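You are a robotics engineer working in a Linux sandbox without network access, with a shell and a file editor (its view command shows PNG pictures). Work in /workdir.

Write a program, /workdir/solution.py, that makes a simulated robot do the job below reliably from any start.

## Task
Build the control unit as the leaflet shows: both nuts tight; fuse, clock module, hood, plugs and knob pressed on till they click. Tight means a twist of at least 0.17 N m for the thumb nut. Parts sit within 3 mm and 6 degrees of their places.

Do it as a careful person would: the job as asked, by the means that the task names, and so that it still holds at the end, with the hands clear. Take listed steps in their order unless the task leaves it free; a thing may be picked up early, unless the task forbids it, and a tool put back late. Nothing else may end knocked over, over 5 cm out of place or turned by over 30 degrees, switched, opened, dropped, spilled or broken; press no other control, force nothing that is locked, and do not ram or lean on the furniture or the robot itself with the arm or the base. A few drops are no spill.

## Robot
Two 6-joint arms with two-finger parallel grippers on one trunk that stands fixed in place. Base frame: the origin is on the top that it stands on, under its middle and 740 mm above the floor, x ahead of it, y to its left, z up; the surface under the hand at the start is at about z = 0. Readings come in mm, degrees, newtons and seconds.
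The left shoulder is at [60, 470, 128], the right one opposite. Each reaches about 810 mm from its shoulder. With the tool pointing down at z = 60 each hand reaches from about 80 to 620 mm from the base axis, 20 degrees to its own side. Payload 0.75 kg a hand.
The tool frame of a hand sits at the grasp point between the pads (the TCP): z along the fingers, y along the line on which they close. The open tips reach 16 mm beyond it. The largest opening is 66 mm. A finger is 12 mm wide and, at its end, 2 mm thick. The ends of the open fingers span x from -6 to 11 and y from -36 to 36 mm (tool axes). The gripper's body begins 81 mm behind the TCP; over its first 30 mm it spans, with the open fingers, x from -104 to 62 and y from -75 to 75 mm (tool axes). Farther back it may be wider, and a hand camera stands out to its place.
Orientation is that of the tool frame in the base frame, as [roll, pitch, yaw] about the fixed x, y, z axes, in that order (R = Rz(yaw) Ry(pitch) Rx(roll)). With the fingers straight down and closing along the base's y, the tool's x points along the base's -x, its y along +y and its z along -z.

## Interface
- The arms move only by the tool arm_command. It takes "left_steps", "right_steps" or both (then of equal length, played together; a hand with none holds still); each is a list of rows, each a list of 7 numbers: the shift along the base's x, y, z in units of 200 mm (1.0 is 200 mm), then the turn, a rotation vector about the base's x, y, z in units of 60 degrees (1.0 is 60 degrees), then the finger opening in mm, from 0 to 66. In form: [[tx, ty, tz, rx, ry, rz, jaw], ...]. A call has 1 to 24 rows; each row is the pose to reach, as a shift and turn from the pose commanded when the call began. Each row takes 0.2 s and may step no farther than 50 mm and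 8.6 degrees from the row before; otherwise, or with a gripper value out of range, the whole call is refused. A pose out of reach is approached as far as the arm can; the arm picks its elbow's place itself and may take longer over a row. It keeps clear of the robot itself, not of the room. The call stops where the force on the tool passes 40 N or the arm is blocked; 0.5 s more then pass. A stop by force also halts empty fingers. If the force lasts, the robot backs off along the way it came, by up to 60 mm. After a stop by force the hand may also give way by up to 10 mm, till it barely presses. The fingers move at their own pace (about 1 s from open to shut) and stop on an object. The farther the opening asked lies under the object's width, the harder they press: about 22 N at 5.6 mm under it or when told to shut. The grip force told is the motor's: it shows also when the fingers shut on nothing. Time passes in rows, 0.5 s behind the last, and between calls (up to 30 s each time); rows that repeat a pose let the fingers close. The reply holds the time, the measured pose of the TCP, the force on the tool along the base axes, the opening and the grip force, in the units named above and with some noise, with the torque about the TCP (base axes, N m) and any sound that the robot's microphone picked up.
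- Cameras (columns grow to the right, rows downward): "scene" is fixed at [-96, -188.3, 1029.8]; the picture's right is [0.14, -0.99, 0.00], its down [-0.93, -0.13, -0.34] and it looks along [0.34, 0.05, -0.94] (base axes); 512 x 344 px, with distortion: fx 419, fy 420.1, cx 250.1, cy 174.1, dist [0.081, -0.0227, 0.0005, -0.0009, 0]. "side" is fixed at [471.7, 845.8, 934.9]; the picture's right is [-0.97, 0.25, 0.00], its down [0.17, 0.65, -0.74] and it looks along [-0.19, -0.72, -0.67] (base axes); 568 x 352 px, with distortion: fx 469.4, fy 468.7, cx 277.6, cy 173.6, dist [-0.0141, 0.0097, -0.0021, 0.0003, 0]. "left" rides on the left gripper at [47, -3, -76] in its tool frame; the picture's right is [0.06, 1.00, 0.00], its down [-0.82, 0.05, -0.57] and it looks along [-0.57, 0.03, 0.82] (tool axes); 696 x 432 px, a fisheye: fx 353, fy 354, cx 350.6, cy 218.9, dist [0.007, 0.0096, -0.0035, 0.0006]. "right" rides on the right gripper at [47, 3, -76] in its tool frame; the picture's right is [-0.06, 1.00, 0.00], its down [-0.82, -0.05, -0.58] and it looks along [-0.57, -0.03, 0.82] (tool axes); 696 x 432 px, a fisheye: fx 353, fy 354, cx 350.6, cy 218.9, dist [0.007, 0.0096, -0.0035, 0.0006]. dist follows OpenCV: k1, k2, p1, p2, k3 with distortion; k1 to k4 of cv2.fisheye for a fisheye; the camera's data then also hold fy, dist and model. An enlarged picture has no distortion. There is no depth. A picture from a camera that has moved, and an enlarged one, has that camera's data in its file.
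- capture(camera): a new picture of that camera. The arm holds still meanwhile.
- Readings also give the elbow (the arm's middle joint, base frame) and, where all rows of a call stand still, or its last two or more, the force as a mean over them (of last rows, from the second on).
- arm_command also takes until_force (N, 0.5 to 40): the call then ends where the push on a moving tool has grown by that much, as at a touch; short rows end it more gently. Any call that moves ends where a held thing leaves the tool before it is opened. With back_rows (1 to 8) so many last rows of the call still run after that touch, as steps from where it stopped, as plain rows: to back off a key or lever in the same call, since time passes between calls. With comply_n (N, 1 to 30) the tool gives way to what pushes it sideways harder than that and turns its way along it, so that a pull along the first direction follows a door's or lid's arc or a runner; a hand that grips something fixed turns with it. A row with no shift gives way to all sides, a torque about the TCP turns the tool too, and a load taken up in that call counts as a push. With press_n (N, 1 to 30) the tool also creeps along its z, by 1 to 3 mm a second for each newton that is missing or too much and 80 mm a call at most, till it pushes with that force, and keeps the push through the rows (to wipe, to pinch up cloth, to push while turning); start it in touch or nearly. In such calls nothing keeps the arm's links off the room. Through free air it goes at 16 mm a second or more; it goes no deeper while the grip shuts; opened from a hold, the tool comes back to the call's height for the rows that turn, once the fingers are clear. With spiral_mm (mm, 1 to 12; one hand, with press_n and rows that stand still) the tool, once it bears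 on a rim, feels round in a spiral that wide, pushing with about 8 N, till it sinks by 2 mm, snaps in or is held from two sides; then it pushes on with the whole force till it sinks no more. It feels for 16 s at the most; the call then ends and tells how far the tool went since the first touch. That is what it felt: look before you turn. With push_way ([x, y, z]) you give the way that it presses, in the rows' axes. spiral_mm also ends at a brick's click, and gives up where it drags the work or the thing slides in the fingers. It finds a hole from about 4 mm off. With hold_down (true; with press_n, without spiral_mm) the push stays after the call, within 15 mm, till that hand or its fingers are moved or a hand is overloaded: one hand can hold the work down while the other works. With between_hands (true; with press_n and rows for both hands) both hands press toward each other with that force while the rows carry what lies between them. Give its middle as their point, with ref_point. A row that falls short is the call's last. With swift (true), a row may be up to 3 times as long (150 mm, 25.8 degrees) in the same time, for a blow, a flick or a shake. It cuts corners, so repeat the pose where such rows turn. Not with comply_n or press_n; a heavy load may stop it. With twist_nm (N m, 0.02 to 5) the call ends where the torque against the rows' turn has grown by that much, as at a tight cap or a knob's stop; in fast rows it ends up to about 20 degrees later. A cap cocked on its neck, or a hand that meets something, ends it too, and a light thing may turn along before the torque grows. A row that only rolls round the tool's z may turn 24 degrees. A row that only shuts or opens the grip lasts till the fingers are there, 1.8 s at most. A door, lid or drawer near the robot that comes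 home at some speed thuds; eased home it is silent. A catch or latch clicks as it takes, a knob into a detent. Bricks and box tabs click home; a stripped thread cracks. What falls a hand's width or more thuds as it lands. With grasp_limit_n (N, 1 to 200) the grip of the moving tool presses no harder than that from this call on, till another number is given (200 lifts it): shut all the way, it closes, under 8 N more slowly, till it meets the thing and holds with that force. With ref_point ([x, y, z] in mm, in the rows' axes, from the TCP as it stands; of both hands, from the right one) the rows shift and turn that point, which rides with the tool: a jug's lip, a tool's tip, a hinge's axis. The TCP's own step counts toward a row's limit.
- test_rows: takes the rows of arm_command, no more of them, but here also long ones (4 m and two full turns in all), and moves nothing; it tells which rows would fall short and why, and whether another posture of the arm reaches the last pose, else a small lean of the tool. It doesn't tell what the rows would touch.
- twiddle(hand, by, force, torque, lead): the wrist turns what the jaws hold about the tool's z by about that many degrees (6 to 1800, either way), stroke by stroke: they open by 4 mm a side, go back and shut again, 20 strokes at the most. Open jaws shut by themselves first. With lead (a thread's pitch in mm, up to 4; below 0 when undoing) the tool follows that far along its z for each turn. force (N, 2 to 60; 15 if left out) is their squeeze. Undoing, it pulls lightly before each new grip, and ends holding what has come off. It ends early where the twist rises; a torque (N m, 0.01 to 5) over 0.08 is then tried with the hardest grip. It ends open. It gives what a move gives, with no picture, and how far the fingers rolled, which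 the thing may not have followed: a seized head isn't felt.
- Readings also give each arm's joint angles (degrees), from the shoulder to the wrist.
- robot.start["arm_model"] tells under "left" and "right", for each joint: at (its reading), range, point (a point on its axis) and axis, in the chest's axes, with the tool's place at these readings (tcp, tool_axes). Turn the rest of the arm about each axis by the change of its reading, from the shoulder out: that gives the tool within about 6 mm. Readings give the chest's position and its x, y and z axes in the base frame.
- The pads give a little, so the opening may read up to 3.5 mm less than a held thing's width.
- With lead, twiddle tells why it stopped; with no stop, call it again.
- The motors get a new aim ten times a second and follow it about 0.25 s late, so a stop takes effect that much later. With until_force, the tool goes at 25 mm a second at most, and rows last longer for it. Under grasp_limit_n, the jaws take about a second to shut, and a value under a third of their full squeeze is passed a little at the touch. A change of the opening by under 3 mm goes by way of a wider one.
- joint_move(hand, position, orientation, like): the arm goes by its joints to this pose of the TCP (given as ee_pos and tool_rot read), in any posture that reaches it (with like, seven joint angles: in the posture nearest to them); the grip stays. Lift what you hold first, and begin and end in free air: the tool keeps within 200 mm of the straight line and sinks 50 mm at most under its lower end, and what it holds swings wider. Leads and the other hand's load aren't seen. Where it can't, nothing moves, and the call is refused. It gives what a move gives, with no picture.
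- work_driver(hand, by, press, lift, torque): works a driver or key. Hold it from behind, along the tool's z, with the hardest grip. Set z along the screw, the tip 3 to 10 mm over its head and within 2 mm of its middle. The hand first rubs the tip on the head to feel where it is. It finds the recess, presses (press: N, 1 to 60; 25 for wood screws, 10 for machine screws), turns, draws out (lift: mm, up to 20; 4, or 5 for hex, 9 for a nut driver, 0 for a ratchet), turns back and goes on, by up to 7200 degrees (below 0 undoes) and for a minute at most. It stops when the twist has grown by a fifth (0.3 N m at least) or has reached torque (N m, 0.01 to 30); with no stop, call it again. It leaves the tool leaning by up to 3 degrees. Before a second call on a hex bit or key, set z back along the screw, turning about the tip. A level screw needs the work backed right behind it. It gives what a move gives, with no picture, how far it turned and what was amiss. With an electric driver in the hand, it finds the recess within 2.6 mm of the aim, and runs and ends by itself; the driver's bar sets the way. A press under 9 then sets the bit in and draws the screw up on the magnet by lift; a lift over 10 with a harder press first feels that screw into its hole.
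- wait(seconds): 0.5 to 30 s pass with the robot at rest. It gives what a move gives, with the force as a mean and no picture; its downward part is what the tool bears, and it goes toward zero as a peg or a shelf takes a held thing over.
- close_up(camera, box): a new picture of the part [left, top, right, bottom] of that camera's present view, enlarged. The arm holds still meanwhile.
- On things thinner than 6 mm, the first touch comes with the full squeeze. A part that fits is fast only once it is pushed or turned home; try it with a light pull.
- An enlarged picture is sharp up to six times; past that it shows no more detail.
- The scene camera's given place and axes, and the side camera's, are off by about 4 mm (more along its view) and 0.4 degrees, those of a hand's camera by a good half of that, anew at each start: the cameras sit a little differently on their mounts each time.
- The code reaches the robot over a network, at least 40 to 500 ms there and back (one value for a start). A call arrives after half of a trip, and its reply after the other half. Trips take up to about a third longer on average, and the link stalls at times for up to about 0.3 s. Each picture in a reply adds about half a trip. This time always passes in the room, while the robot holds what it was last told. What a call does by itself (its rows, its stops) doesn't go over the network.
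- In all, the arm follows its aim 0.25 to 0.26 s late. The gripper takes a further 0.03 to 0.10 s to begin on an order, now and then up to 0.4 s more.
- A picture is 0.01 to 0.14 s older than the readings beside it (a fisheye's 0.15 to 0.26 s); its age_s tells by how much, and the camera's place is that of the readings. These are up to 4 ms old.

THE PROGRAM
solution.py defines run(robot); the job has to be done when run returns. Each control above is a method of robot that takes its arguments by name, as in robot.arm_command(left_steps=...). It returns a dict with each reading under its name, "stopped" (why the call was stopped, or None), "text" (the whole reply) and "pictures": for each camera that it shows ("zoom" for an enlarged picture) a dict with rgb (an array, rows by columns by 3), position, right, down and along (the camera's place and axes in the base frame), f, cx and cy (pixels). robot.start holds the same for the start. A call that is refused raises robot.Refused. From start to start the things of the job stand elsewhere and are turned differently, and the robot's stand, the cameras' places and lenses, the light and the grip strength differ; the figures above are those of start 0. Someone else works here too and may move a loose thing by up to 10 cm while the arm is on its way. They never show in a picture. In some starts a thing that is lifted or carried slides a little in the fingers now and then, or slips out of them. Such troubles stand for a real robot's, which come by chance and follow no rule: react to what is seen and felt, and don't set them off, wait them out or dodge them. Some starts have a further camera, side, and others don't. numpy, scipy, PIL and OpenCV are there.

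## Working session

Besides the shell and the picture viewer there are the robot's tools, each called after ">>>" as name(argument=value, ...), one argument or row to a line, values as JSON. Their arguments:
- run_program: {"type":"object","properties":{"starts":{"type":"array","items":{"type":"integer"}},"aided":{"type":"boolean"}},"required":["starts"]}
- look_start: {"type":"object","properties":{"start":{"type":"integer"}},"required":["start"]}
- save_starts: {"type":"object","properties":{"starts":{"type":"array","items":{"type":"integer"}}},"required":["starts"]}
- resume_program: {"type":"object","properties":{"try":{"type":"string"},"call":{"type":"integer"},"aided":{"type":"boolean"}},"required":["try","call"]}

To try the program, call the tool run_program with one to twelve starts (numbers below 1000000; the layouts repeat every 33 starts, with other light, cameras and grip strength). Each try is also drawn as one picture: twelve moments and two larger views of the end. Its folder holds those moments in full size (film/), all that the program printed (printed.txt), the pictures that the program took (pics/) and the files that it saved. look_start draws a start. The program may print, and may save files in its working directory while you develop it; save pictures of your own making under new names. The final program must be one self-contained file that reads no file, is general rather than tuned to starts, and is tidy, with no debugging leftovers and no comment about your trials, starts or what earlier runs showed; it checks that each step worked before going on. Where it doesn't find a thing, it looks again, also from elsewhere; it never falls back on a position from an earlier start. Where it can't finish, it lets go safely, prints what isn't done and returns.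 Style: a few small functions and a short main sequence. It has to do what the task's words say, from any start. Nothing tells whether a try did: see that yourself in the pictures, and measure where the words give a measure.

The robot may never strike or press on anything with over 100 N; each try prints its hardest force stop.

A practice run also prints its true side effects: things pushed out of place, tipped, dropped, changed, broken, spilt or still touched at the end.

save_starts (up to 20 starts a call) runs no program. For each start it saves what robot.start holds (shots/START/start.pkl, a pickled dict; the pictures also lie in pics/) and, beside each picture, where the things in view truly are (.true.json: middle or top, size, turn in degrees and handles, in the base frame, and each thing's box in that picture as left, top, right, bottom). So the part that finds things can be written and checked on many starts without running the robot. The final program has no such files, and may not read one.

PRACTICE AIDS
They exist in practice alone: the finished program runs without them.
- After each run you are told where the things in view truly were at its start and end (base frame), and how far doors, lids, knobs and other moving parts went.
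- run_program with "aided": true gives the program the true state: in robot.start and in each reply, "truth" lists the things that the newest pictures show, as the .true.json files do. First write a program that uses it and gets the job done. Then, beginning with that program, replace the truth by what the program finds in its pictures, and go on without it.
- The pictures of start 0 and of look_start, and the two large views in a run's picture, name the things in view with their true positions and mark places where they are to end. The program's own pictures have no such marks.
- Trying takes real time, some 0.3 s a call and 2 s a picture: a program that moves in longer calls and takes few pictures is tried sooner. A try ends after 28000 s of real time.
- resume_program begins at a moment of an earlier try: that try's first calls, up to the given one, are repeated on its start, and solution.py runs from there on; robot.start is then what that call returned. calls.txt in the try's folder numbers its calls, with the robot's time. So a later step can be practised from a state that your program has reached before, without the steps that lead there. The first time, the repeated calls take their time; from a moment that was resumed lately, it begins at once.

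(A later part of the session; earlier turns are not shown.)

```bash
cd /workdir && ls && wc -l src/*.py dev/*.py && cat solution.py && cat dev/t_inv.py
```

```text
bak
data
data_old
dev
pics
runs
shots
solution.py
src
start0
    97 src/a_geometry.py
   172 src/b_shapes.py
    64 src/c_parts.py
    58 src/d_views.py
   108 src/e_fitting.py
   175 src/e_search.py
   208 src/f_arms.py
    81 src/g_calibration.py
    78 src/h_survey.py
   140 src/i_planning.py
   214 src/j_bench.py
   218 src/k_handling.py
    71 src/l_nuts.py
    65 src/m_main.py
    83 dev/D.py
    39 dev/S.py
    74 dev/ba.py
     4 dev/ed.py
    23 dev/fit1.py
    18 dev/fit2.py
    28 dev/fit3.py
    29 dev/kin.py
    13 dev/mont.py
     8 dev/show.py
    40 dev/sol_steps1.py
    23 dev/t_blob.py
    44 dev/t_cal.py
    56 dev/t_cal2.py
    19 dev/t_col.py
    57 dev/t_dims.py
    28 dev/t_find.py
    23 dev/t_fit.py
    15 dev/t_fit2.py
    19 dev/t_fit3.py
    16 dev/t_furn.py
    32 dev/t_furn2.py
    14 dev/t_grip.py
    30 dev/t_inv.py
    11 dev/t_jl.py
    18 dev/t_jr.py
     9 dev/t_map.py
    15 dev/t_meas.py
     5 dev/t_mot.py
    17 dev/t_ortho.py
    17 dev/t_ov.py
    16 dev/t_plan.py
    10 dev/t_recal.py
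    14 dev/t_scale.py
    18 dev/t_seed.py
    17 dev/t_seed2.py
    12 dev/t_show.py
    36 dev/t_survey.py
    23 dev/t_true.py
    13 dev/t_wall.py
    48 dev/xl.py
  2783 total
import sys; sys.path[:0]=['/workdir/dev']
import D,S
def run(robot):
    S.DEV_LIMIT=1; S.DEV_UNTIL=15
    S.run(D.Counted(robot))
import sys; sys.path[:0]=['/workdir/dev']
from D import *
import S
def cloud(s,sv):
    f=f'/workdir/data/cloud{s}.pkl'
    if os.path.exists(f): return pickle.load(open(f,'rb'))
    found=[features(v,v.mask) for v in sv]; P=[]
    for i,j in itertools.combinations(range(len(sv)),2):
        a,b=matches(found[i],found[j])
        if len(a)<8: continue
        a=a@sv[i].pose[:3,:3].T; b=b@sv[j].pose[:3,:3].T; n=np.cross(a,b); t=sv[j].eye-sv[i].eye
        depth=(np.cross(t,b)*n).sum(1)/(n*n).sum(1); ok=(abs(unit(n)@t)<0.7)&(np.linalg.norm(n,axis=1)>0.15)&(depth>0)
        P.append((sv[i].eye+depth[:,None]*a)[ok])
    P=np.vstack(P); dump(P,f); return P
WANT=['tray','foam','hood','supply board','logic board','display board','base','rack','fuse','green plug','orange plug','clock module','knob','nut','nut',*['spacer']*4]
for s in map(int,sys.argv[1:]):
    sv=load(f'/workdir/data/survey{s}.pkl'); dress(sv,sv); W=true_things(s); P=cloud(s,sv); t0=time.time()
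    B=Bench(FakeRobot(s)); L=list(leaflets(P)); take_stock.found=[]; K=L+take_stock(sv,WANT,B.furniture+L,0); txt=[]
    for t in K:
        if t.kind in('','leaflet'): continue
        m=[w for w in W if w.kind==t.kind]; sc=t.dbg[0]
        if not m: txt.append('%s?%.2f'%(t.kind[:4],sc)); continue
        w=min(m,key=lambda w:np.linalg.norm(w.centre-t.centre)); d=np.linalg.norm(w.centre-t.centre); a=angle(w.pose[:3,2],t.pose[:3,2])
        if t.kind=='spacer': a=min(a,180-a)
        if t.kind not in ROUND: b=angle(w.pose[:3,0],t.pose[:3,0]); a=max(a,b if t.shape.radius>30 else min(b,180-b))
        txt.append('%s%.2f'%(t.kind[:4],sc)+('' if d<3 and a<12 else '[OFF %.0fmm %.0fdeg]'%(d,a)))
    miss=[k for k in set(WANT) if [t.kind for t in K].count(k)<WANT.count(k)]
    rej=max([(round(q,2),t.kind) for q,t in take_stock.found if not t.dbg[1] and all(np.linalg.norm(t.centre-w.centre)>12 for w in W)]+[(0,'')])
    print(s,'%.0fs'%(time.time()-t0),' '.join(txt),'MISSING'*bool(miss),miss or '','rej',rej,flush=True)
    dump([(t.kind,t.pose) for t in K if t.kind],f'/workdir/data/found{s}.pkl')
```

```bash
cd /workdir && cat src/a_geometry.py src/b_shapes.py src/c_parts.py
```

```text
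"""Builds the control unit shown on the leaflet.

Lengths are in mm and angles in degrees. A pose is a 4 x 4 matrix in the base frame.
"""
import functools
import itertools
from dataclasses import dataclass, field

import cv2
import numpy as np
from scipy.spatial.transform import Rotation

# ---------------------------------------------------------------- geometry

X, Y, Z = np.eye(3)
DOWN = np.diag([-1.0, 1.0, -1.0, 1.0])


def unit(v):
    return v / np.sqrt(np.einsum('...i,...i->...', v, v) + 1e-18)[..., None]


def shift(*offset):
    pose = np.eye(4)
    pose[:3, 3] = offset
    return pose


def turn(rotvec):
    pose = np.tile(np.eye(4), np.shape(rotvec)[:-1] + (1, 1))
    pose[..., :3, :3] = Rotation.from_rotvec(rotvec, degrees=True).as_matrix()
    return pose


def rotvec(pose):
    return Rotation.from_matrix(pose[:3, :3]).as_rotvec(degrees=True)


def inverse(pose):
    return np.linalg.inv(pose)


def apply(pose, points):
    return np.asarray(points) @ pose[:3, :3].T + pose[:3, 3]


def nudged(pose, step):
    """The pose shifted by step[:3] and turned about its own origin by step[3:], in base axes."""
    moved = turn(step[3:]) @ pose
    moved[:3, 3] = pose[:3, 3] + step[:3]
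    return moved


def gap(start, end):
    """The step that takes one pose to the other."""
    return np.r_[end[:3, 3] - start[:3, 3], rotvec(end[:3, :3] @ start[:3, :3].T)]


def raised(pose, height):
    return shift(0, 0, height) @ pose


def angle(a, b):
    return np.degrees(np.arccos(np.clip(unit(a) @ unit(b), -1, 1)))


def align(a, b):
    """The least turn that takes one direction to the other."""
    return turn(angle(a, b) * unit(np.cross(a, b + 1e-6 * X + 1e-7 * Z * (a[0] != 0))))


def wrap(degrees):
    return (degrees + 180) % 360 - 180


# ---------------------------------------------------------------- kinematics

JOINT_RANGE = np.array([[-175, 175], [-104, 70], [24, 178], [-175, 175], [15, 126], [-175, 175]])
UPPER_ARM, FOREARM, HAND = np.array([60.0, 0, 300]), 300.0, 199.7


def forward(shoulder, q):
    """The tool's pose at the joint angles q."""
    return (shift(*shoulder) @ turn(Z * q[0]) @ turn(Y * q[1]) @ shift(*UPPER_ARM) @ turn(Y * q[2])
            @ shift(0, 0, FOREARM) @ turn(Z * q[3]) @ turn(Y * q[4]) @ turn(Z * q[5]) @ shift(0, 0, HAND))


def joints(shoulder, pose):
    """The joint angles (elbow up) that give a pose, or a stack of poses, or that come nearest."""
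    x, y, z = (pose[..., :3, 3] - HAND * pose[..., :3, 2] - shoulder).T
    upper, crank = np.linalg.norm(UPPER_ARM), np.arctan2(UPPER_ARM[0], UPPER_ARM[2])
    bend = np.arccos(np.clip((x ** 2 + y ** 2 + z ** 2 - upper ** 2 - FOREARM ** 2) / (2 * upper * FOREARM), -1, 0.98))
    slope = np.arctan2(np.hypot(x, y), z) - np.arctan2(FOREARM * np.sin(bend), upper + FOREARM * np.cos(bend))
    waist = np.arctan2(y, x)
    r = (turn(-np.degrees(slope + bend)[..., None] * Y) @ turn(-np.degrees(waist)[..., None] * Z) @ pose).T
    wrist = np.arctan2(r[2, 1], r[2, 0]), np.arccos(np.clip(r[2, 2], -1, 1)), np.arctan2(r[1, 2], -r[0, 2])
    return np.degrees([waist, slope - crank, bend + crank, *wrist]).T


# ---------------------------------------------------------------- shapes

SKIN = 0.03


def prism(colour, outline, z, taper=(0, 0)):
    """A convex block. The taper draws its lower outline in along x and y, or, below zero, its upper one."""
    middle, taper = outline.mean(0), np.array(taper)
    inward = (middle - outline) / (np.ptp(outline, axis=0) / 2)
    return (colour, np.insert(outline + inward * np.maximum(taper, 0), 2, z[0], axis=1),
            np.insert(outline + inward * np.maximum(-taper, 0), 2, z[1], axis=1))


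def box(colour, x, y, length, width, *z, **taper):
    """With a single z it is a flat mark on a face."""
    corners = np.array([[-1, -1], [1, -1], [1, 1], [-1, 1]]) * [length / 2, width / 2]
    return prism(colour, corners + [x, y], z if len(z) == 2 else (z[0], z[0] + 0.1), **taper)


def disc(colour, x, y, diameter, *z, **taper):
    around = np.linspace(0, 2 * np.pi, 20, endpoint=False)
    corners = 0.506 * diameter * np.c_[np.cos(around), np.sin(around)]
    return prism(colour, corners + [x, y], z if len(z) == 2 else (z[0], z[0] + 0.1), **taper)


class Solid:
    """Convex blocks, kept as the planes that bound them."""

    def __init__(self, blocks):
        self.blocks, planes = blocks, []
        for _, low, high in blocks:
            sides = unit(np.cross(np.roll(low + high, -1, axis=0) - low - high, high - low))
            normals = np.vstack([-Z, Z, sides])
            planes.append(np.c_[normals, (normals * np.vstack([low[0], high[0], low])).sum(1)])
        self.firsts = np.cumsum([0] + [len(p) for p in planes[:-1]])
        self.normals, self.levels = np.vstack(planes)[:, :3], np.vstack(planes)[:, 3]
        self.corners = np.vstack([outline for block in blocks for outline in block[1:]])
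        self.centre, self.size = (self.corners.min(0) + self.corners.max(0)) / 2, np.ptp(self.corners, axis=0)
        self.radius = np.linalg.norm(self.corners - self.centre, axis=1).max()
        self.small = self.radius < 30

    def hides(self, points, eye):
        rays, to_centre = points - eye, self.centre - eye
        near = (rays @ to_centre) ** 2 > np.einsum('ij,ij->i', rays, rays) * (to_centre @ to_centre - self.radius ** 2)
        if not near.any():
            return near
        start = (self.normals @ points[near].T - self.levels[:, None] + SKIN).astype(np.float32)
        end = (self.normals @ eye - self.levels + SKIN).astype(np.float32)[:, None]
        crossing = start / (start - end + 1e-9)
        enters = np.maximum.reduceat(np.where(start > 0, np.where(end > 0, 2, crossing), 0), self.firsts)
        leaves = np.minimum.reduceat(np.where(end > 0, crossing, 1), self.firsts)
        near[near] = (enters < leaves).any(0)
        return near


@dataclass
class Spots:
    """Points of a shape, each with the faces that meet there; along is zero for a point within a face."""
    points: np.ndarray
    along: np.ndarray
    faces: np.ndarray
    colours: np.ndarray

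    def __getitem__(self, chosen):
        return Spots(self.points[chosen], self.along[chosen], self.faces[chosen], self.colours[chosen])


class Shape(Solid):
    """A solid with spots on its edges and faces, by which it is found in pictures."""

    def __init__(self, *blocks, spacing=1.0):
        super().__init__(blocks)
        self.spacing, self.random = spacing, np.random.default_rng(0)
        self.edges, self.faces = self._spread(self._edge_spots), self._spread(self._face_spots)

    def _spread(self, spots_of):
        rows = [(*spot, list(COLOURS).index(colour)) for (colour, low, high), first in zip(self.blocks, self.firsts)
                for spot in spots_of(low, high, first)]
        return Spots(*map(np.array, zip(*rows)))[self.random.permutation(len(rows))]

    def _edge_spots(self, low, high, first):
        for i in range(len(low)):
            side, before, after = first + 2 + i, first + 2 + (i - 1) % len(low), (i + 1) % len(low)
            edges = [(high[i], high[after], first + 1), (low[i], low[after], first), (low[i], high[i], before)]
            for a, b, other in edges[:3 if high[0, 2] - low[0, 2] > 0.2 else 1]:
                count = max(1, round(np.linalg.norm(b - a) / self.spacing))
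                yield from ((a + (b - a) * (k + 0.5) / count, unit(b - a), (side, other)) for k in range(count))

    def _face_spots(self, low, high, first):
        sides = [np.array([low[i - 1], low[i], high[i], high[i - 1]]) for i in [*range(1, len(low)), 0]]
        for face, outline in enumerate([low, high, *sides], first):
            for b, c in zip(outline[1:], outline[2:]):
                area = np.linalg.norm(np.cross(b - outline[0], c - outline[0])) / 2
                for weights in self.random.dirichlet([1, 1, 1], int(area / (1.5 * self.spacing) ** 2 + self.random.random())):
                    yield weights @ [outline[0], b, c], np.zeros(3), (face, face)

    def in_sight(self, spots, eye, limit):
        """Up to so many of the spots, seen from the eye. A round wall shows an edge only at its outline."""
        normals = self.normals[spots.faces]
        facing = np.einsum('nfk,nk->nf', normals, unit(eye - spots.points))
        smooth = (normals[:, 0] * normals[:, 1]).sum(1) > 0.93
        on_edge = np.where(smooth, facing[:, 0] * facing[:, 1] < 0, facing.max(1) > 0)
        on_face = facing[:, 0] > 0.15 + 0.85 * (np.arange(len(facing)) * 0.618 % 1)
        spots = spots[np.flatnonzero(on_edge if spots is self.edges else on_face)[:limit]]
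        return spots[~self.hides(spots.points, eye)]


@dataclass(eq=False)
class Thing:
    """A shape at a pose."""
    shape: Solid
    pose: np.ndarray
    kind: str = ''

    def at(self, pose):
        return Thing(self.shape, pose, self.kind)

    @property
    def centre(self):
        return apply(self.pose, self.shape.centre)

    @property
    def corners(self):
        return apply(self.pose, self.shape.corners)

    def own(self, points):
        """The points in the thing's own axes."""
        return (points - self.pose[:3, 3]) @ self.pose[:3, :3]

    def relief(self):
        """The corner of a grid of whole mm under the thing, and the height of its top at each point of that."""
        low, high = np.floor(self.corners.min(0)).astype(int), np.ceil(self.corners.max(0)).astype(int)
        grid = np.stack(np.mgrid[low[0]:high[0] + 1, low[1]:high[1] + 1, 0:1], -1)[:, :, 0]
        slopes = self.shape.normals @ self.pose[2, :3] + 1e-7
        heights = np.float32((self.shape.levels - self.own(grid) @ self.shape.normals.T) / slopes)
        tops = np.minimum.reduceat(np.where(slopes > 0, heights, np.inf), self.shape.firsts, axis=2)
        bottoms = np.maximum.reduceat(np.where(slopes < 0, heights, -np.inf), self.shape.firsts, axis=2)
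        return low[:2], np.where(tops > bottoms, tops, -np.inf).max(2)

    def hides(self, points, eye):
        return self.shape.hides(self.own(points), self.own(eye))


@functools.cache
def hand(opening, inner):
    """The gripper in its tool frame, with the room that its fingers sweep in closing to the inner width."""
    levels = [(-72, -28, 29, 6, 27.5), (-50, -28, 29, 5.3, 27.5), (-31, -21, 20, 3.8, 23.3), (0, -8.5, 12.3, 1.3, 9), (15.5, -1.6, 8.4, 0, 1.7)]
    blocks = [box('any', 0, 0, 50, 158, -104, -69), box('any', 42, 0, 48, 30, -100, -74, taper=(-9, 0)),
              box('any', -66, 0, 96, 54, -135, -93, taper=(-14, 0)), box('any', 0, 0, 70, 70, -225, -96)]
    for side in (-1, 1):
        outlines = []
        for z, back, front, inside, outside in levels:
            near, far = sorted([side * (inner / 2 + inside), side * (opening / 2 + outside)])
            outlines.append(np.array([[back, near, z], [front, near, z], [front, far, z], [back, far, z]]))
        blocks += [('any', low, high) for low, high in zip(outlines, outlines[1:])]
    return Solid(blocks)


@functools.cache
def hand_points(opening, inner):
    """Points all over the gripper, closer together at the fingertips."""
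    points = []
    for _, low, high in hand(opening, inner).blocks:
        corners = np.array([low, high])[:, [[0, 1], [3, 2]]]
        steps = [np.linspace(0, 1, 2 + int(size / (1.5 if high[0, 2] > 0 else 5))) for size in np.ptp(corners, axis=(0, 1, 2))]
        x, y, z = (np.c_[1 - t, t] for t in steps)
        surface = np.pad(np.zeros([len(t) - 2 for t in steps], bool), 1, constant_values=True)
        points.append(np.einsum('ic,jb,ka,abcd->ijkd', x, y, z, corners)[surface])
    return np.vstack(points)


# ---------------------------------------------------------------- the parts, each in the axes it has in the finished unit

# Hue, its spread, saturation from and to, brightness from and to; the bench is grey and of brightness 1.
COLOURS = {
    'any': (0, 999, -1, 2, -1, 9), 'black': (0, 999, -1, 0.35, -1, 0.62), 'dark': (0, 999, -1, 0.35, -1, 0.8),
    'pale': (0, 999, -1, 0.3, 1.1, 9), 'cream': (0, 999, -1, 0.35, 0.8, 9), 'ivory': (0, 999, -1, 0.35, 0.55, 9),
    'red': (358, 14, 0.25, 2, 0.2, 9), 'orange': (24, 12, 0.38, 2, 0.3, 9), 'brown': (19, 16, 0.15, 0.55, 0.2, 9),
    'yellow': (48, 22, 0.2, 2, 0.7, 9), 'green': (132, 30, 0.18, 2, 0.15, 9), 'blue': (219, 14, 0.3, 2, 0.2, 9),
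    'sky': (208, 16, 0.15, 0.5, 0.15, 9), 'pink': (350, 20, 0.12, 0.4, 0.3, 9),
}
FURNITURE = ('tray', 'foam', 'rack')
POSTS = [(-62, 3), (62, 3)]


def board(colour, *components):
    rings = [disc(tint, *post, size, z) for post in POSTS for tint, size, z in [('yellow', 14.4, 1.6), ('any', 6.8, 1.65)]]
    return Shape(box(colour, 0, 0, 156, 46, 0, 1.6), *rings, *components, spacing=2)


def plug(colour, ways):
    length = 5.08 * ways + 3.3
    marks = [box('any', 5.08 * (way - (ways - 1) / 2), 0, 3.3, 4.3, 26) for way in range(ways)]
    return Shape(box(colour, 0, 0, length, 12.6, 10.3, 26), box(colour, 0, 0, length - 3, 7.8, 2, 10.3),
                 box(colour, 0, 0, length - 3, 7.8, 0, 2, taper=(1, 1)), *marks)


HEADER_RIMS = [box('green', -15, 14, 26, 13, 19.8), box('green', -15, 14, 21.8, 8.6, 19.9),
               box('orange', 19, 14, 21, 13, 19.8), box('orange', 19, 14, 16.6, 8.6, 19.9)]
SHAPES = {
    'base': Shape(box('yellow', 0, -21.5, 90, 3.3, 10.8), box('dark', 0, 0, 170, 57.8, 0, 6.6), box('dark', 0, 0, 164, 52.6, 6.6, 10.8),
                  box('dark', 0, 0, 7.7, 35.7, 10.8, 15), *[disc('dark', *post, 15.5, 10.8, 15) for post in POSTS],
                  *[disc('any', *post, 5.9, 15, 71) for post in POSTS],
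                  *[disc('any', *post, 5.9, 71, 72, taper=(-0.8, -0.8)) for post in POSTS], spacing=2),
    'supply board': board('red', box('blue', -32, 3, 23.7, 21.8, 1.6, 17.5), box('black', 8, 3, 23, 8.8, 1.6, 9.4),
                          disc('any', 41, 11.5, 8.4, 1.6, 14.3), disc('any', 41, -4.5, 8.4, 1.6, 14.3), box('black', -4, -16, 9.8, 4.2, 1.6, 3)),
    'logic board': board('green', box('black', 38, 6, 15.8, 18.4, 1.6, 16.6), box('black', 4, 3, 24.8, 10.8, 1.6, 9.6),
                         box('black', -30, 6, 17.8, 14, 1.6, 3)),
    'display board': board('blue', box('green', -15, 14, 26, 13, 1.6, 19.9), box('green', -15, 14, 21.8, 8.6, 19.9),
                           box('orange', 19, 14, 21, 13, 1.6, 19.9), box('orange', 19, 14, 16.6, 8.6, 19.9),
                           box('black', -16, -10, 31.6, 14.7, 1.6, 19.4), box('any', -16, -10, 28.2, 11.2, 19.4),
                           box('any', 19, -11, 11.8, 11.8, 1.6, 8.5), disc('any', 19, -11, 6, 8.5, 32)),
    'hood': Shape(box('cream', 0, 0, 170, 58, 0, 77), box('any', -15, 14, 28.6, 15.5, 77), box('any', 19, 14, 23.6, 15.5, 77),
                  box('any', -16, -10, 34.6, 17.5, 77), disc('any', 19, -11, 9.9, 77), spacing=2.5),
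    'terminals': Shape(*HEADER_RIMS, disc('any', 19, -11, 6, 21.5, 32)),  # what the hood leaves to be seen of the display board
    'spacer': Shape(disc('ivory', 0, 0, 14, 0, 22), disc('any', 0, 0, 7, 22), disc('any', 0, 0, 7, -0.1, 0.15)),
    'nut': Shape(disc('black', 0, 0, 23.8, 5, 13), disc('black', 0, 0, 13.7, 0, 5), disc('black', 0, 0, 7.2, 13),
                 disc('black', 0, 0, 7.2, -0.1, 0.15)),
    'knob': Shape(disc('black', 0, 0, 21.7, 0, 16), disc('pale', 0, 0, 15.8, 16), disc('black', 0, 0, 7, -0.1, 0.15)),
    'fuse': Shape(box('red', 0, 0, 18.7, 4.8, 7, 19), *[box('any', x, 0, 5, 1.2, 2, 7) for x in (-4.65, 4.65)],
                  *[box('any', x, 0, 5, 1.2, 0.4, 2, taper=(1.2, 0.3)) for x in (-4.65, 4.65)]),
    'clock module': Shape(box('brown', 0, 0, 23.4, 13.5, 6.8, 18.5), box('black', 0, 0, 17.8, 4.4, 1.5, 6.8),
                          box('black', 0, 0, 17.8, 4.4, 0, 1.5, taper=(1, 1))),
    'green plug': plug('green', 4),
    'orange plug': plug('orange', 3),
    'tray': Shape(box('sky', 0, 0, 226, 140, 0, 14), box('cream', -107, 0, 11, 71, 14), box('dark', 87, 47, 9, 18, 14),
                  box('dark', 87, -48, 5, 19, 14), box('dark', 29, 47, 9, 22, 14), spacing=3),
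    'foam': Shape(box('pink', 0, 0, 230, 60, 0, 12), box('black', 91, 0, 16, 36, 12, 48), box('cream', 30, 0, 13, 29, 12, 36),
                  disc('any', -31, 0, 17, 12, 25), disc('any', -85, 0, 14, 12, 36), box('cream', -108, 0, 11, 54, 12), spacing=3),
    'rack': Shape(box('dark', 0, 0, 215, 130, 0, 3), *[box('dark', 0, y, 215, 6, 3, 13) for y in (-48, 48)], spacing=3),
    'jig': Solid([box('any', 0, 135, 190, 170, 0, 40)]),  # that of another job, beside the foam
    'leaflet': Solid([('any', box('any', 0, 0, 8, 425, 0)[1], box('any', 150, 0, 8, 425, 260)[1])]),
}
```

```bash
cd /workdir && cat src/d_views.py src/e_fitting.py src/e_search.py
```

```text
# ---------------------------------------------------------------- cameras

LENS_SIZE = np.array([696, 432])
FISHEYE_OFFSET = 0.75  # pixels by which a whole picture lies beside the enlarged ones


class View:
    """A hand camera's picture with the pose that it was truly taken from."""

    def __init__(self, picture, pose):
        self.rgb, self.pose, self.blurred = picture['rgb'], pose, {}
        self.focal = np.array([picture['f'], picture.get('fy', picture['f'])])
        self.dist = picture['dist'] if picture.get('model') == 'fisheye' else None
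        self.centre = np.array([picture['cx'], picture['cy']]) - (0 if self.dist is None else FISHEYE_OFFSET)

    @property
    def eye(self):
        return self.pose[:3, 3]

    def _stretch(self, theta):
        return 1 + sum(k * theta ** (2 * i + 2) for i, k in enumerate(self.dist))

    def pixels(self, points):
        p = (np.asarray(points) - self.eye) @ self.pose[:3, :3]
        if self.dist is None:
            return p[..., :2] / np.maximum(p[..., 2:], 1e-3) * self.focal + self.centre
        theta = np.minimum(np.arctan2(np.linalg.norm(p[..., :2], axis=-1, keepdims=True), p[..., 2:]), 1.5)
        return unit(p[..., :2]) * theta * self._stretch(theta) * self.focal + self.centre

    def shows(self, points):
        pixels = self.pixels(points)
        return np.all((pixels > 4) & (pixels < np.array(self.rgb.shape[1::-1]) - 5), axis=-1)

    def tones(self, pixels, blur):
        """The colours at a table of pixels, as multiples of the bench's grey."""
        level = int(2 * np.log2(max(blur, 0.7) / 0.7))
        if level not in self.blurred:
            self.blurred[level] = cv2.GaussianBlur(self.rgb, (0, 0), 0.7 * 2 ** (level / 2))
        colours = cv2.remap(self.blurred[level], pixels.astype(np.float32), None, cv2.INTER_LINEAR, borderMode=cv2.BORDER_REPLICATE)
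        return colours / np.float32(self.arm.grey)

    def rays(self, pixels):
        """Directions in the camera's own axes."""
        xy = (np.asarray(pixels, float) - self.centre) / self.focal
        if self.dist is None:
            return unit(np.c_[xy, np.ones(len(xy))])
        theta = radius = np.linalg.norm(xy, axis=-1, keepdims=True)
        for _ in range(6):
            theta = radius / self._stretch(theta)
        return np.c_[unit(xy) * np.sin(theta), np.cos(theta)]


def picture_axes(picture):
    axes = np.eye(4)
    axes[:3, :3] = Rotation.from_matrix(np.c_[picture['right'], picture['down'], picture['along']]).as_matrix()
    return axes


# ---------------------------------------------------------------- fitting a shape to pictures

def likeness(tones, colours):
    """From 0 to 1, how well the tones agree with the colours, given by their numbers."""
    hue, saturation, value = np.moveaxis(cv2.cvtColor(tones, cv2.COLOR_RGB2HSV), -1, 0)
    middle, spread, dull, vivid, dim, bright = np.moveaxis(np.float32(list(COLOURS.values()))[colours], -1, 0)
    margins = [(spread - abs(wrap(hue - middle))) / 8, (saturation - dull) / 0.12, (vivid - saturation) / 0.12,
               (value - dim) / 0.3, (bright - value) / 0.4]
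    return np.clip(0.5 + np.min(margins, axis=0), 0, 1)


def seen(thing, spots, view, cover, limit=700):
    """Those of the thing's spots that the view shows, and where they are."""
    spots = thing.shape.in_sight(spots, thing.own(view.eye), limit)
    points = apply(thing.pose, spots.points)
    free = view.shows(points)
    for other in [*view.cover, *cover]:
        if other is not thing:
            free[free] = ~other.hides(points[free], view.eye)
    return spots[free], points[free]


def outward(thing, spots, eye):
    """For spots on edges, the direction across the edge and across the line of sight, away from their block."""
    across = unit(np.cross(spots.along, thing.own(eye) - spots.points))
    side = np.sign((across * thing.shape.normals[spots.faces].sum(1)).sum(1) + 1e-9)
    return across * side[:, None] @ thing.pose[:3, :3].T


def edge_offsets(view, spots, points, across, reach):
    """Looks across each edge for steps of colour: their offsets in mm, their strengths, and the width of a step."""
    start = view.pixels(points)
    way = view.pixels(points + 0.1 * across) * 10 - start * 10
    scale = np.median(np.linalg.norm(way, axis=1))
    step = max(reach / 12, 0.6 / scale)
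    offsets = step * np.arange(-int(reach / step) - 4, int(reach / step) + 5)
    tones = view.tones(start[:, None] + offsets[:, None] * way[:, None], 0.8 * step * scale)
    shades = np.log(tones + 0.15)
    change = np.linalg.norm(shades[:, 2:] - shades[:, :-2], axis=2)
    before, peak, after = change[:, 1:-3], change[:, 2:-2], change[:, 3:-1]
    exact = offsets[3:-3] + step * 0.5 * (before - after) / np.minimum(before + after - 2 * peak, -1e-6)
    own = likeness(np.ascontiguousarray(tones[:, :-6]), spots.colours[:, None])
    strength = ((peak > before) & (peak >= after)) * peak ** 2 / (peak ** 2 + 0.12 ** 2) * (0.4 + 0.6 * own)
    return np.clip(exact, -99, 99), strength, step


def fit(things, views, reach, cover=(), spread=(10, 10, 10, 15, 15, 15), axes=np.eye(4)):
    """The things, moved as one so that their edges meet those in the views, from up to reach mm away.

    The spread tells how far they may be off, in the given axes. All views but the last may be a little off too.
    """
    pivot, moved = shift(*things[0].centre), things
    frame = np.kron(np.eye(2), axes[:3, :3])
    trust = np.diag(np.full(6 + 2 * len(views), 0.5 ** -2))
    trust[:6, :6], trust[-2:, -2:] = frame @ np.diag(np.array(spread, float) ** -2) @ frame.T, 1e4 * np.eye(2)
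    state = np.zeros(len(trust))
    for span in np.geomspace(reach, 0.8, 2 + int(np.log2(reach))):
        rows = []
        for (i, view), thing in itertools.product(enumerate(views), moved):
            spots, points = seen(thing, thing.shape.edges, view, [*cover, *moved])
            if len(points) >= 8:
                across, slope = outward(thing, spots, view.eye), np.zeros((len(points), len(state)))
                slope[:, :6] = np.c_[across, np.radians(np.cross(points - moved[0].centre, across))]
                slope[:, 6 + 2 * i:8 + 2 * i] = across @ view.pose[:3, :2]
                slack = view.pose[:3, :2] @ state[6 + 2 * i:8 + 2 * i]
                offset, strength, step = edge_offsets(view, spots, points + slack, across, span)
                padding = ((0, 0), (0, 30 - offset.shape[1]))
                rows.append((slope, np.pad(offset, padding), np.pad(strength, padding), np.full(len(points), step)))
        if rows:
            state += agreeing_step(*map(np.concatenate, zip(*rows)), span, trust, state)
            moved = [thing.at(nudged(pivot, state[:6]) @ inverse(pivot) @ thing.pose) for thing in things]
    return moved


def agreeing_step(slope, offsets, strengths, steps, span, trust, state):
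    """The step on which most edges agree, each choosing the nearest strong one of its offsets."""
    move, rows = np.zeros(len(state)), np.arange(len(slope))
    for width in np.geomspace(0.6 * span, 0.2 * span, 6):
        width = np.maximum(width, steps)
        appeal = strengths * np.exp(-0.5 * ((offsets - (slope @ move)[:, None]) / width[:, None]) ** 2)
        best = appeal.argmax(1)
        weight = appeal[rows, best] / (3 * width) ** 2
        move = np.linalg.solve(slope.T @ (slope * weight[:, None]) + trust,
                               slope.T @ (weight * offsets[rows, best]) - trust @ state)
    return move


def outline(thing, views, cover=()):
    """From 0 to 1, how well the views bear out the thing's edges."""
    edges = [np.zeros(5)]
    for view in views:
        spots, points = seen(thing, thing.shape.edges, view, cover)
        if len(points) >= 8:
            offsets, strengths, step = edge_offsets(view, spots, points, outward(thing, spots, view.eye), 1.5)
            edges.append((strengths * np.exp(-0.5 * (offsets / max(0.5, 1.2 * step)) ** 2)).max(1))
    return np.concatenate(edges).mean()


def agreement(thing, views, cover=()):
    """From 0 to 1, how well the views bear out the thing's edges and colours."""
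    colours = [np.zeros(5)]
    for view in views:
        spots, points = seen(thing, thing.shape.faces, view, cover, 400)
        if len(points) >= 8:
            colours.append(likeness(view.tones(view.pixels(points)[None], 1), spots.colours)[0][spots.colours > 0])
    return outline(thing, views, cover) * np.concatenate(colours).mean()


# ---------------------------------------------------------------- searching for a shape

MAP_STEP = 2
MAP = np.stack(np.meshgrid(np.arange(-20, 680, MAP_STEP), np.arange(-680, 440, MAP_STEP), [0.0], indexing='ij'), -1)[:, :, 0]
ROUND = ('spacer', 'nut', 'knob')


def footprint(corners):
    """The cells of the map under the corners' outline."""
    outline = cv2.convexHull(np.int32(np.rint((corners[:, :2] - MAP[0, 0, :2]) / MAP_STEP)[:, ::-1]))
    return cv2.fillConvexPoly(np.zeros(MAP.shape[:2], np.uint8), outline, 1) > 0


def median(values, size):
    return cv2.medianBlur(np.uint8(np.clip(100 * values, 10, 255)), size) / np.float32(100)


def from_above(views, surface, cover=()):
    """A map of what lies at the points of the surface, from the steepest views of each, with the light evened out."""
    total, weights = 0, 1e-9
    coarse = surface[2::5, 2::5]
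    for view in views:
        hidden = np.any([thing.hides(coarse.reshape(-1, 3), view.eye) for thing in [*view.cover, *cover]], axis=0)
        free = cv2.erode(np.float32(view.shows(coarse) & ~hidden.reshape(coarse.shape[:2])), None)
        weight = cv2.resize(free * np.float32(unit(view.eye - coarse)[..., 2].clip(0, 1) ** 10), MAP.shape[1::-1])[..., None]
        total, weights = total + weight * view.tones(view.pixels(surface), 1), weights + weight
    tones = np.where(weights > 1e-4, total / weights, 1).astype(np.float32)
    return tones / cv2.resize(median(tones[2::5, 2::5, 1], 33), MAP.shape[1::-1])[..., None]


def signs(kind, tones):
    """From 0 to 1, how much each cell of a map looks like the thing."""
    if kind == 'spacer':
        return np.clip(3 * np.log(tones.min(2) / np.maximum(median(tones.min(2), 25), 0.95) + 1e-3), 0, 1)
    if kind == 'nut':
        return np.clip(2 * np.log(np.minimum(median(tones.max(2), 25), 1.05) / (tones.max(2) + 1e-3)), 0, 1)
    return likeness(tones, list(COLOURS).index('pale' if kind == 'hood' else SHAPES[kind].blocks[0][0]))


def patches(kind, maps, allowed):
    """Places and headings where a map shows a patch like the thing's first block, the likeliest first."""
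    shape = SHAPES[kind]
    half = np.full(2, 0.45 * np.sort(shape.size)[1]) if shape.small else np.ptp(shape.blocks[0][1], axis=0)[:2] / 2
    reach = int((np.hypot(*half) + 16) / MAP_STEP)
    cells = MAP_STEP * np.stack(np.mgrid[-reach:reach + 1, -reach:reach + 1], -1)
    score, best = np.zeros((2, *allowed.shape))
    for likely in [np.float32(np.where(allowed, signs(kind, tones), 0.2)) for tones in maps]:
        for heading in [0] if shape.small else range(0, 180, 4):
            outside = np.linalg.norm(cells, axis=2) - half[0] if shape.small else (abs(cells @ turn(Z * heading)[:2, :2]) - half).max(2)
            inner, ring = outside < 0, (outside > 6) & (outside < 12)
            match = cv2.filter2D(likely, -1, np.float32(inner / inner.sum() - ring / ring.sum()))
            score, best = np.maximum(match, score), np.where(match > score, heading, best)
    peaks = np.argwhere((score == cv2.dilate(score, np.ones((11, 11) if shape.small else (25, 25)))) & (score > 0.1) & (allowed | (not shape.small)))
    return [(MAP[i, j], best[i, j]) for i, j in sorted(peaks, key=lambda p: -score[tuple(p)])]


def attitudes(kind, heading=0, thorough=False):
    """The ways in which the thing may lie."""
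    if not SHAPES[kind].small:
        leans = itertools.product((-20, -10, 0, 10, 20), (-9, 0, 9)) if 'board' in kind else [(0, 0)]
        return [turn(Z * (heading + back)) @ turn([roll, pitch, 0]) for roll, pitch in leans for back in (0, 180)]
    if kind in ROUND:
        tilts = range(0, 91 if kind == 'spacer' else 181, 18) if thorough or kind != 'spacer' else (0, 90)
        return [turn(Z * way) @ turn(X * tilt) for tilt in tilts
                for way in np.linspace(0, 360, int(18 * np.sin(np.radians(tilt))) + 1, endpoint=False)]
    rests = [(0, 0, 0), (90, 0, 0), (0, 90, 0), (180, 0, 0)]
    if thorough:
        rests += [turn_ for tilt in (30, 60, 120) for turn_ in [(tilt, 0, 0), (0, tilt, 0)]] + [rotvec(turn(Y * lean) @ turn(X * 90)) for lean in (-35, 35)]
    return [turn(Z * way) @ turn(np.array(rest, float)) for rest in rests for way in range(0, 180 if rest[0] in (0, 180) and not rest[1] else 360, 15)]


class Cutout:
    """A square of a view around a place, with maps of its edges in six directions and of the shape's colours."""
    HALF = 52

    def __init__(self, view, place, scale, colours):
        self.view, self.place, self.scale, self.eye = view, place, scale, view.eye
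        self.along = unit(place - self.eye)
        right = unit(np.cross(view.pose[:3, 1], self.along))
        self.axes = np.array([right, np.cross(self.along, right)])
        pixels = view.pixels(place + scale * np.stack(np.mgrid[-self.HALF:self.HALF, -self.HALF:self.HALF], -1) @ self.axes)
        tones = view.tones(pixels, 0.5 * np.linalg.norm(pixels[self.HALF, self.HALF] - pixels[self.HALF, self.HALF + 1]))
        slopes = np.gradient(np.log(tones + 0.15), axis=(0, 1))
        edges = [np.linalg.norm(np.cos(a) * slopes[0] + np.sin(a) * slopes[1], axis=2) for a in np.arange(6) * np.pi / 6]
        edges = [e ** 4 / (np.max(edges, axis=0) ** 2 + 1e-6) / (np.max(edges, axis=0) ** 2 + 0.08 ** 2) for e in edges]
        self.edges = np.array([cv2.blur(cv2.dilate(np.float32(e), None), (2, 2)) for e in edges])
        self.colours = np.array([cv2.blur(likeness(tones, c), (3, 3)) if c in colours else tones[..., 0] for c in range(len(COLOURS))])

    def read(self, maps, layers, points, shifts):
        """For each shift of the points, the sum of what the maps hold under them."""
        rays = points - self.eye
        cells = (rays * ((self.place - self.eye) @ self.along / (rays @ self.along))[:, None]) @ self.axes.T / self.scale + self.HALF
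        strides = [2 * self.HALF, 1]
        index = (np.rint(cells) @ strides + layers * maps[0].size).astype(int)
        return maps.take(index + (np.rint(shifts @ self.axes.T / self.scale) @ strides).astype(int)[:, None], mode='clip').sum(1)


def settled(thing, relief):
    """A small part that nearly lies on a face, or nearly rests on what is under it, brought to do so."""
    if not thing.shape.small:
        return thing
    down = thing.pose[:3, :3] @ np.where(abs(thing.pose[2, :3]) < 0.16, 0, thing.pose[2, :3])
    thing = thing.at(shift(*thing.centre) @ align(down, Z) @ shift(*-thing.centre) @ thing.pose)
    clearance = thing.corners[:, 2] - relief.heights[relief.cells(thing.corners)]
    least = clearance[clearance > -5].min(initial=99)
    return thing.at(raised(thing.pose, -0.75 * least * (least < 5)))


def credit(thing, views, cover, relief):
    """The agreement, less for a small part that would stand askew, hang in the air or be sunk in something."""
    if not thing.shape.small:
        return agreement(thing, views, cover)
    points = apply(thing.pose, thing.shape.edges.points)
    clearance = (points[:, 2] - relief.heights[relief.cells(points)]).min()
    askew = 12 < angle(thing.pose[:3, 2], Z) % 90 < 78
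    return agreement(thing, views, cover) * (0.7 + 0.3 * np.exp(-(clearance / 3.5) ** 2)) * (0.85 if askew else 1)


def search(kind, views, place, turns, cover, relief, keep=4):
    """Tries the thing at the turns, around a place and a little above it; gives the best credit and the thing there."""
    shape = SHAPES[kind]
    scale = max(0.65, shape.radius / 36)
    anchor = shape.centre if shape.small else shape.blocks[0][2].mean(0)
    steps, heights = 2.5 * scale * np.arange(-3, 4), np.arange(0, 17, 2) if shape.small or 'board' in kind else [0]
    shifts = np.array(list(itertools.product(steps, steps, heights)))
    cutouts = [Cutout(view, place + Z * (shape.size[2] / 2 + np.mean(heights)), scale, set(shape.faces.colours)) for view in views]
    tried = []
    for turned in turns:
        pose = shift(*place) @ turned @ shift(*-anchor)
        pose = raised(pose, place[2] - apply(pose, shape.corners)[:, 2].min())
        sums, counts = np.zeros((2, len(shifts))), np.full((2, 1), 5)
        for cutout in cutouts:
            eye = apply(inverse(pose), cutout.eye)
            edges, faces = shape.in_sight(shape.edges, eye, 90), shape.in_sight(shape.faces, eye, 70)
            faces = faces[faces.colours > 0]
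            way = edges.along @ pose[:3, :3].T @ cutout.axes.T
            layers = np.rint(np.arctan2(way[:, 0], -way[:, 1]) * 6 / np.pi) % 6
            sums += [cutout.read(cutout.edges, layers, apply(pose, edges.points), shifts),
                     cutout.read(cutout.colours, faces.colours, apply(pose, faces.points), shifts)]
            counts += [[len(edges.points)], [len(faces.points)]]
        score = (sums / counts).prod(0)
        tried.append((score.max(), shift(*shifts[score.argmax()]) @ pose))
    poses = [pose for _, pose in sorted(tried, key=lambda pair: -pair[0])]
    upright = [pose for pose in poses[keep:] if pose[2, 2] > 0.999][:1]
    things = [fit([Thing(shape, pose, kind)], views, 4 * scale, cover)[0] for pose in poses[:keep] + upright]
    return max(((credit(thing, views, cover, relief), thing) for thing in things), key=lambda pair: pair[0])


def best_views(views, place, count=5):
    """Near and steep views that show the place, from differing sides."""
    def worth(view):
        sight = unit(view.eye - place)
        novelty = min([angle(sight, other.eye - place) for other in chosen] + [25])
        return novelty * sight[2] / np.linalg.norm(view.eye - place)

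    around = place + 12 * np.array([X, Y, -X, -Y])
    chosen, views = [], [view for view in views if view.shows(around).all() and not view.cover[0].hides(around, view.eye).any()]
    while views and len(chosen) < count:
        chosen.insert(0, max(views, key=worth))
        views.remove(chosen[0])
    return chosen


def open_ground(kind, things):
    """The cells of the map where such a thing may lie. Only a coloured part is told from what stands on the foam."""
    taken = (MAP[..., 0] > 600) | (MAP[..., 1] > 340) | (MAP[..., 1] < (-560 if SHAPES[kind].small else -SIDE_LIMIT))
    for thing in things:
        blocks = thing.shape.blocks
        if thing.kind in FURNITURE:
            blocks = blocks[1:] * (kind in ROUND and thing.kind == 'foam') if SHAPES[kind].small else blocks * (thing.kind != 'rack')
        for _, low, high in blocks:
            taken |= footprint(apply(thing.pose, np.vstack([low, high])))
    return cv2.dilate(np.uint8(taken), np.ones((3, 3))) == 0
```

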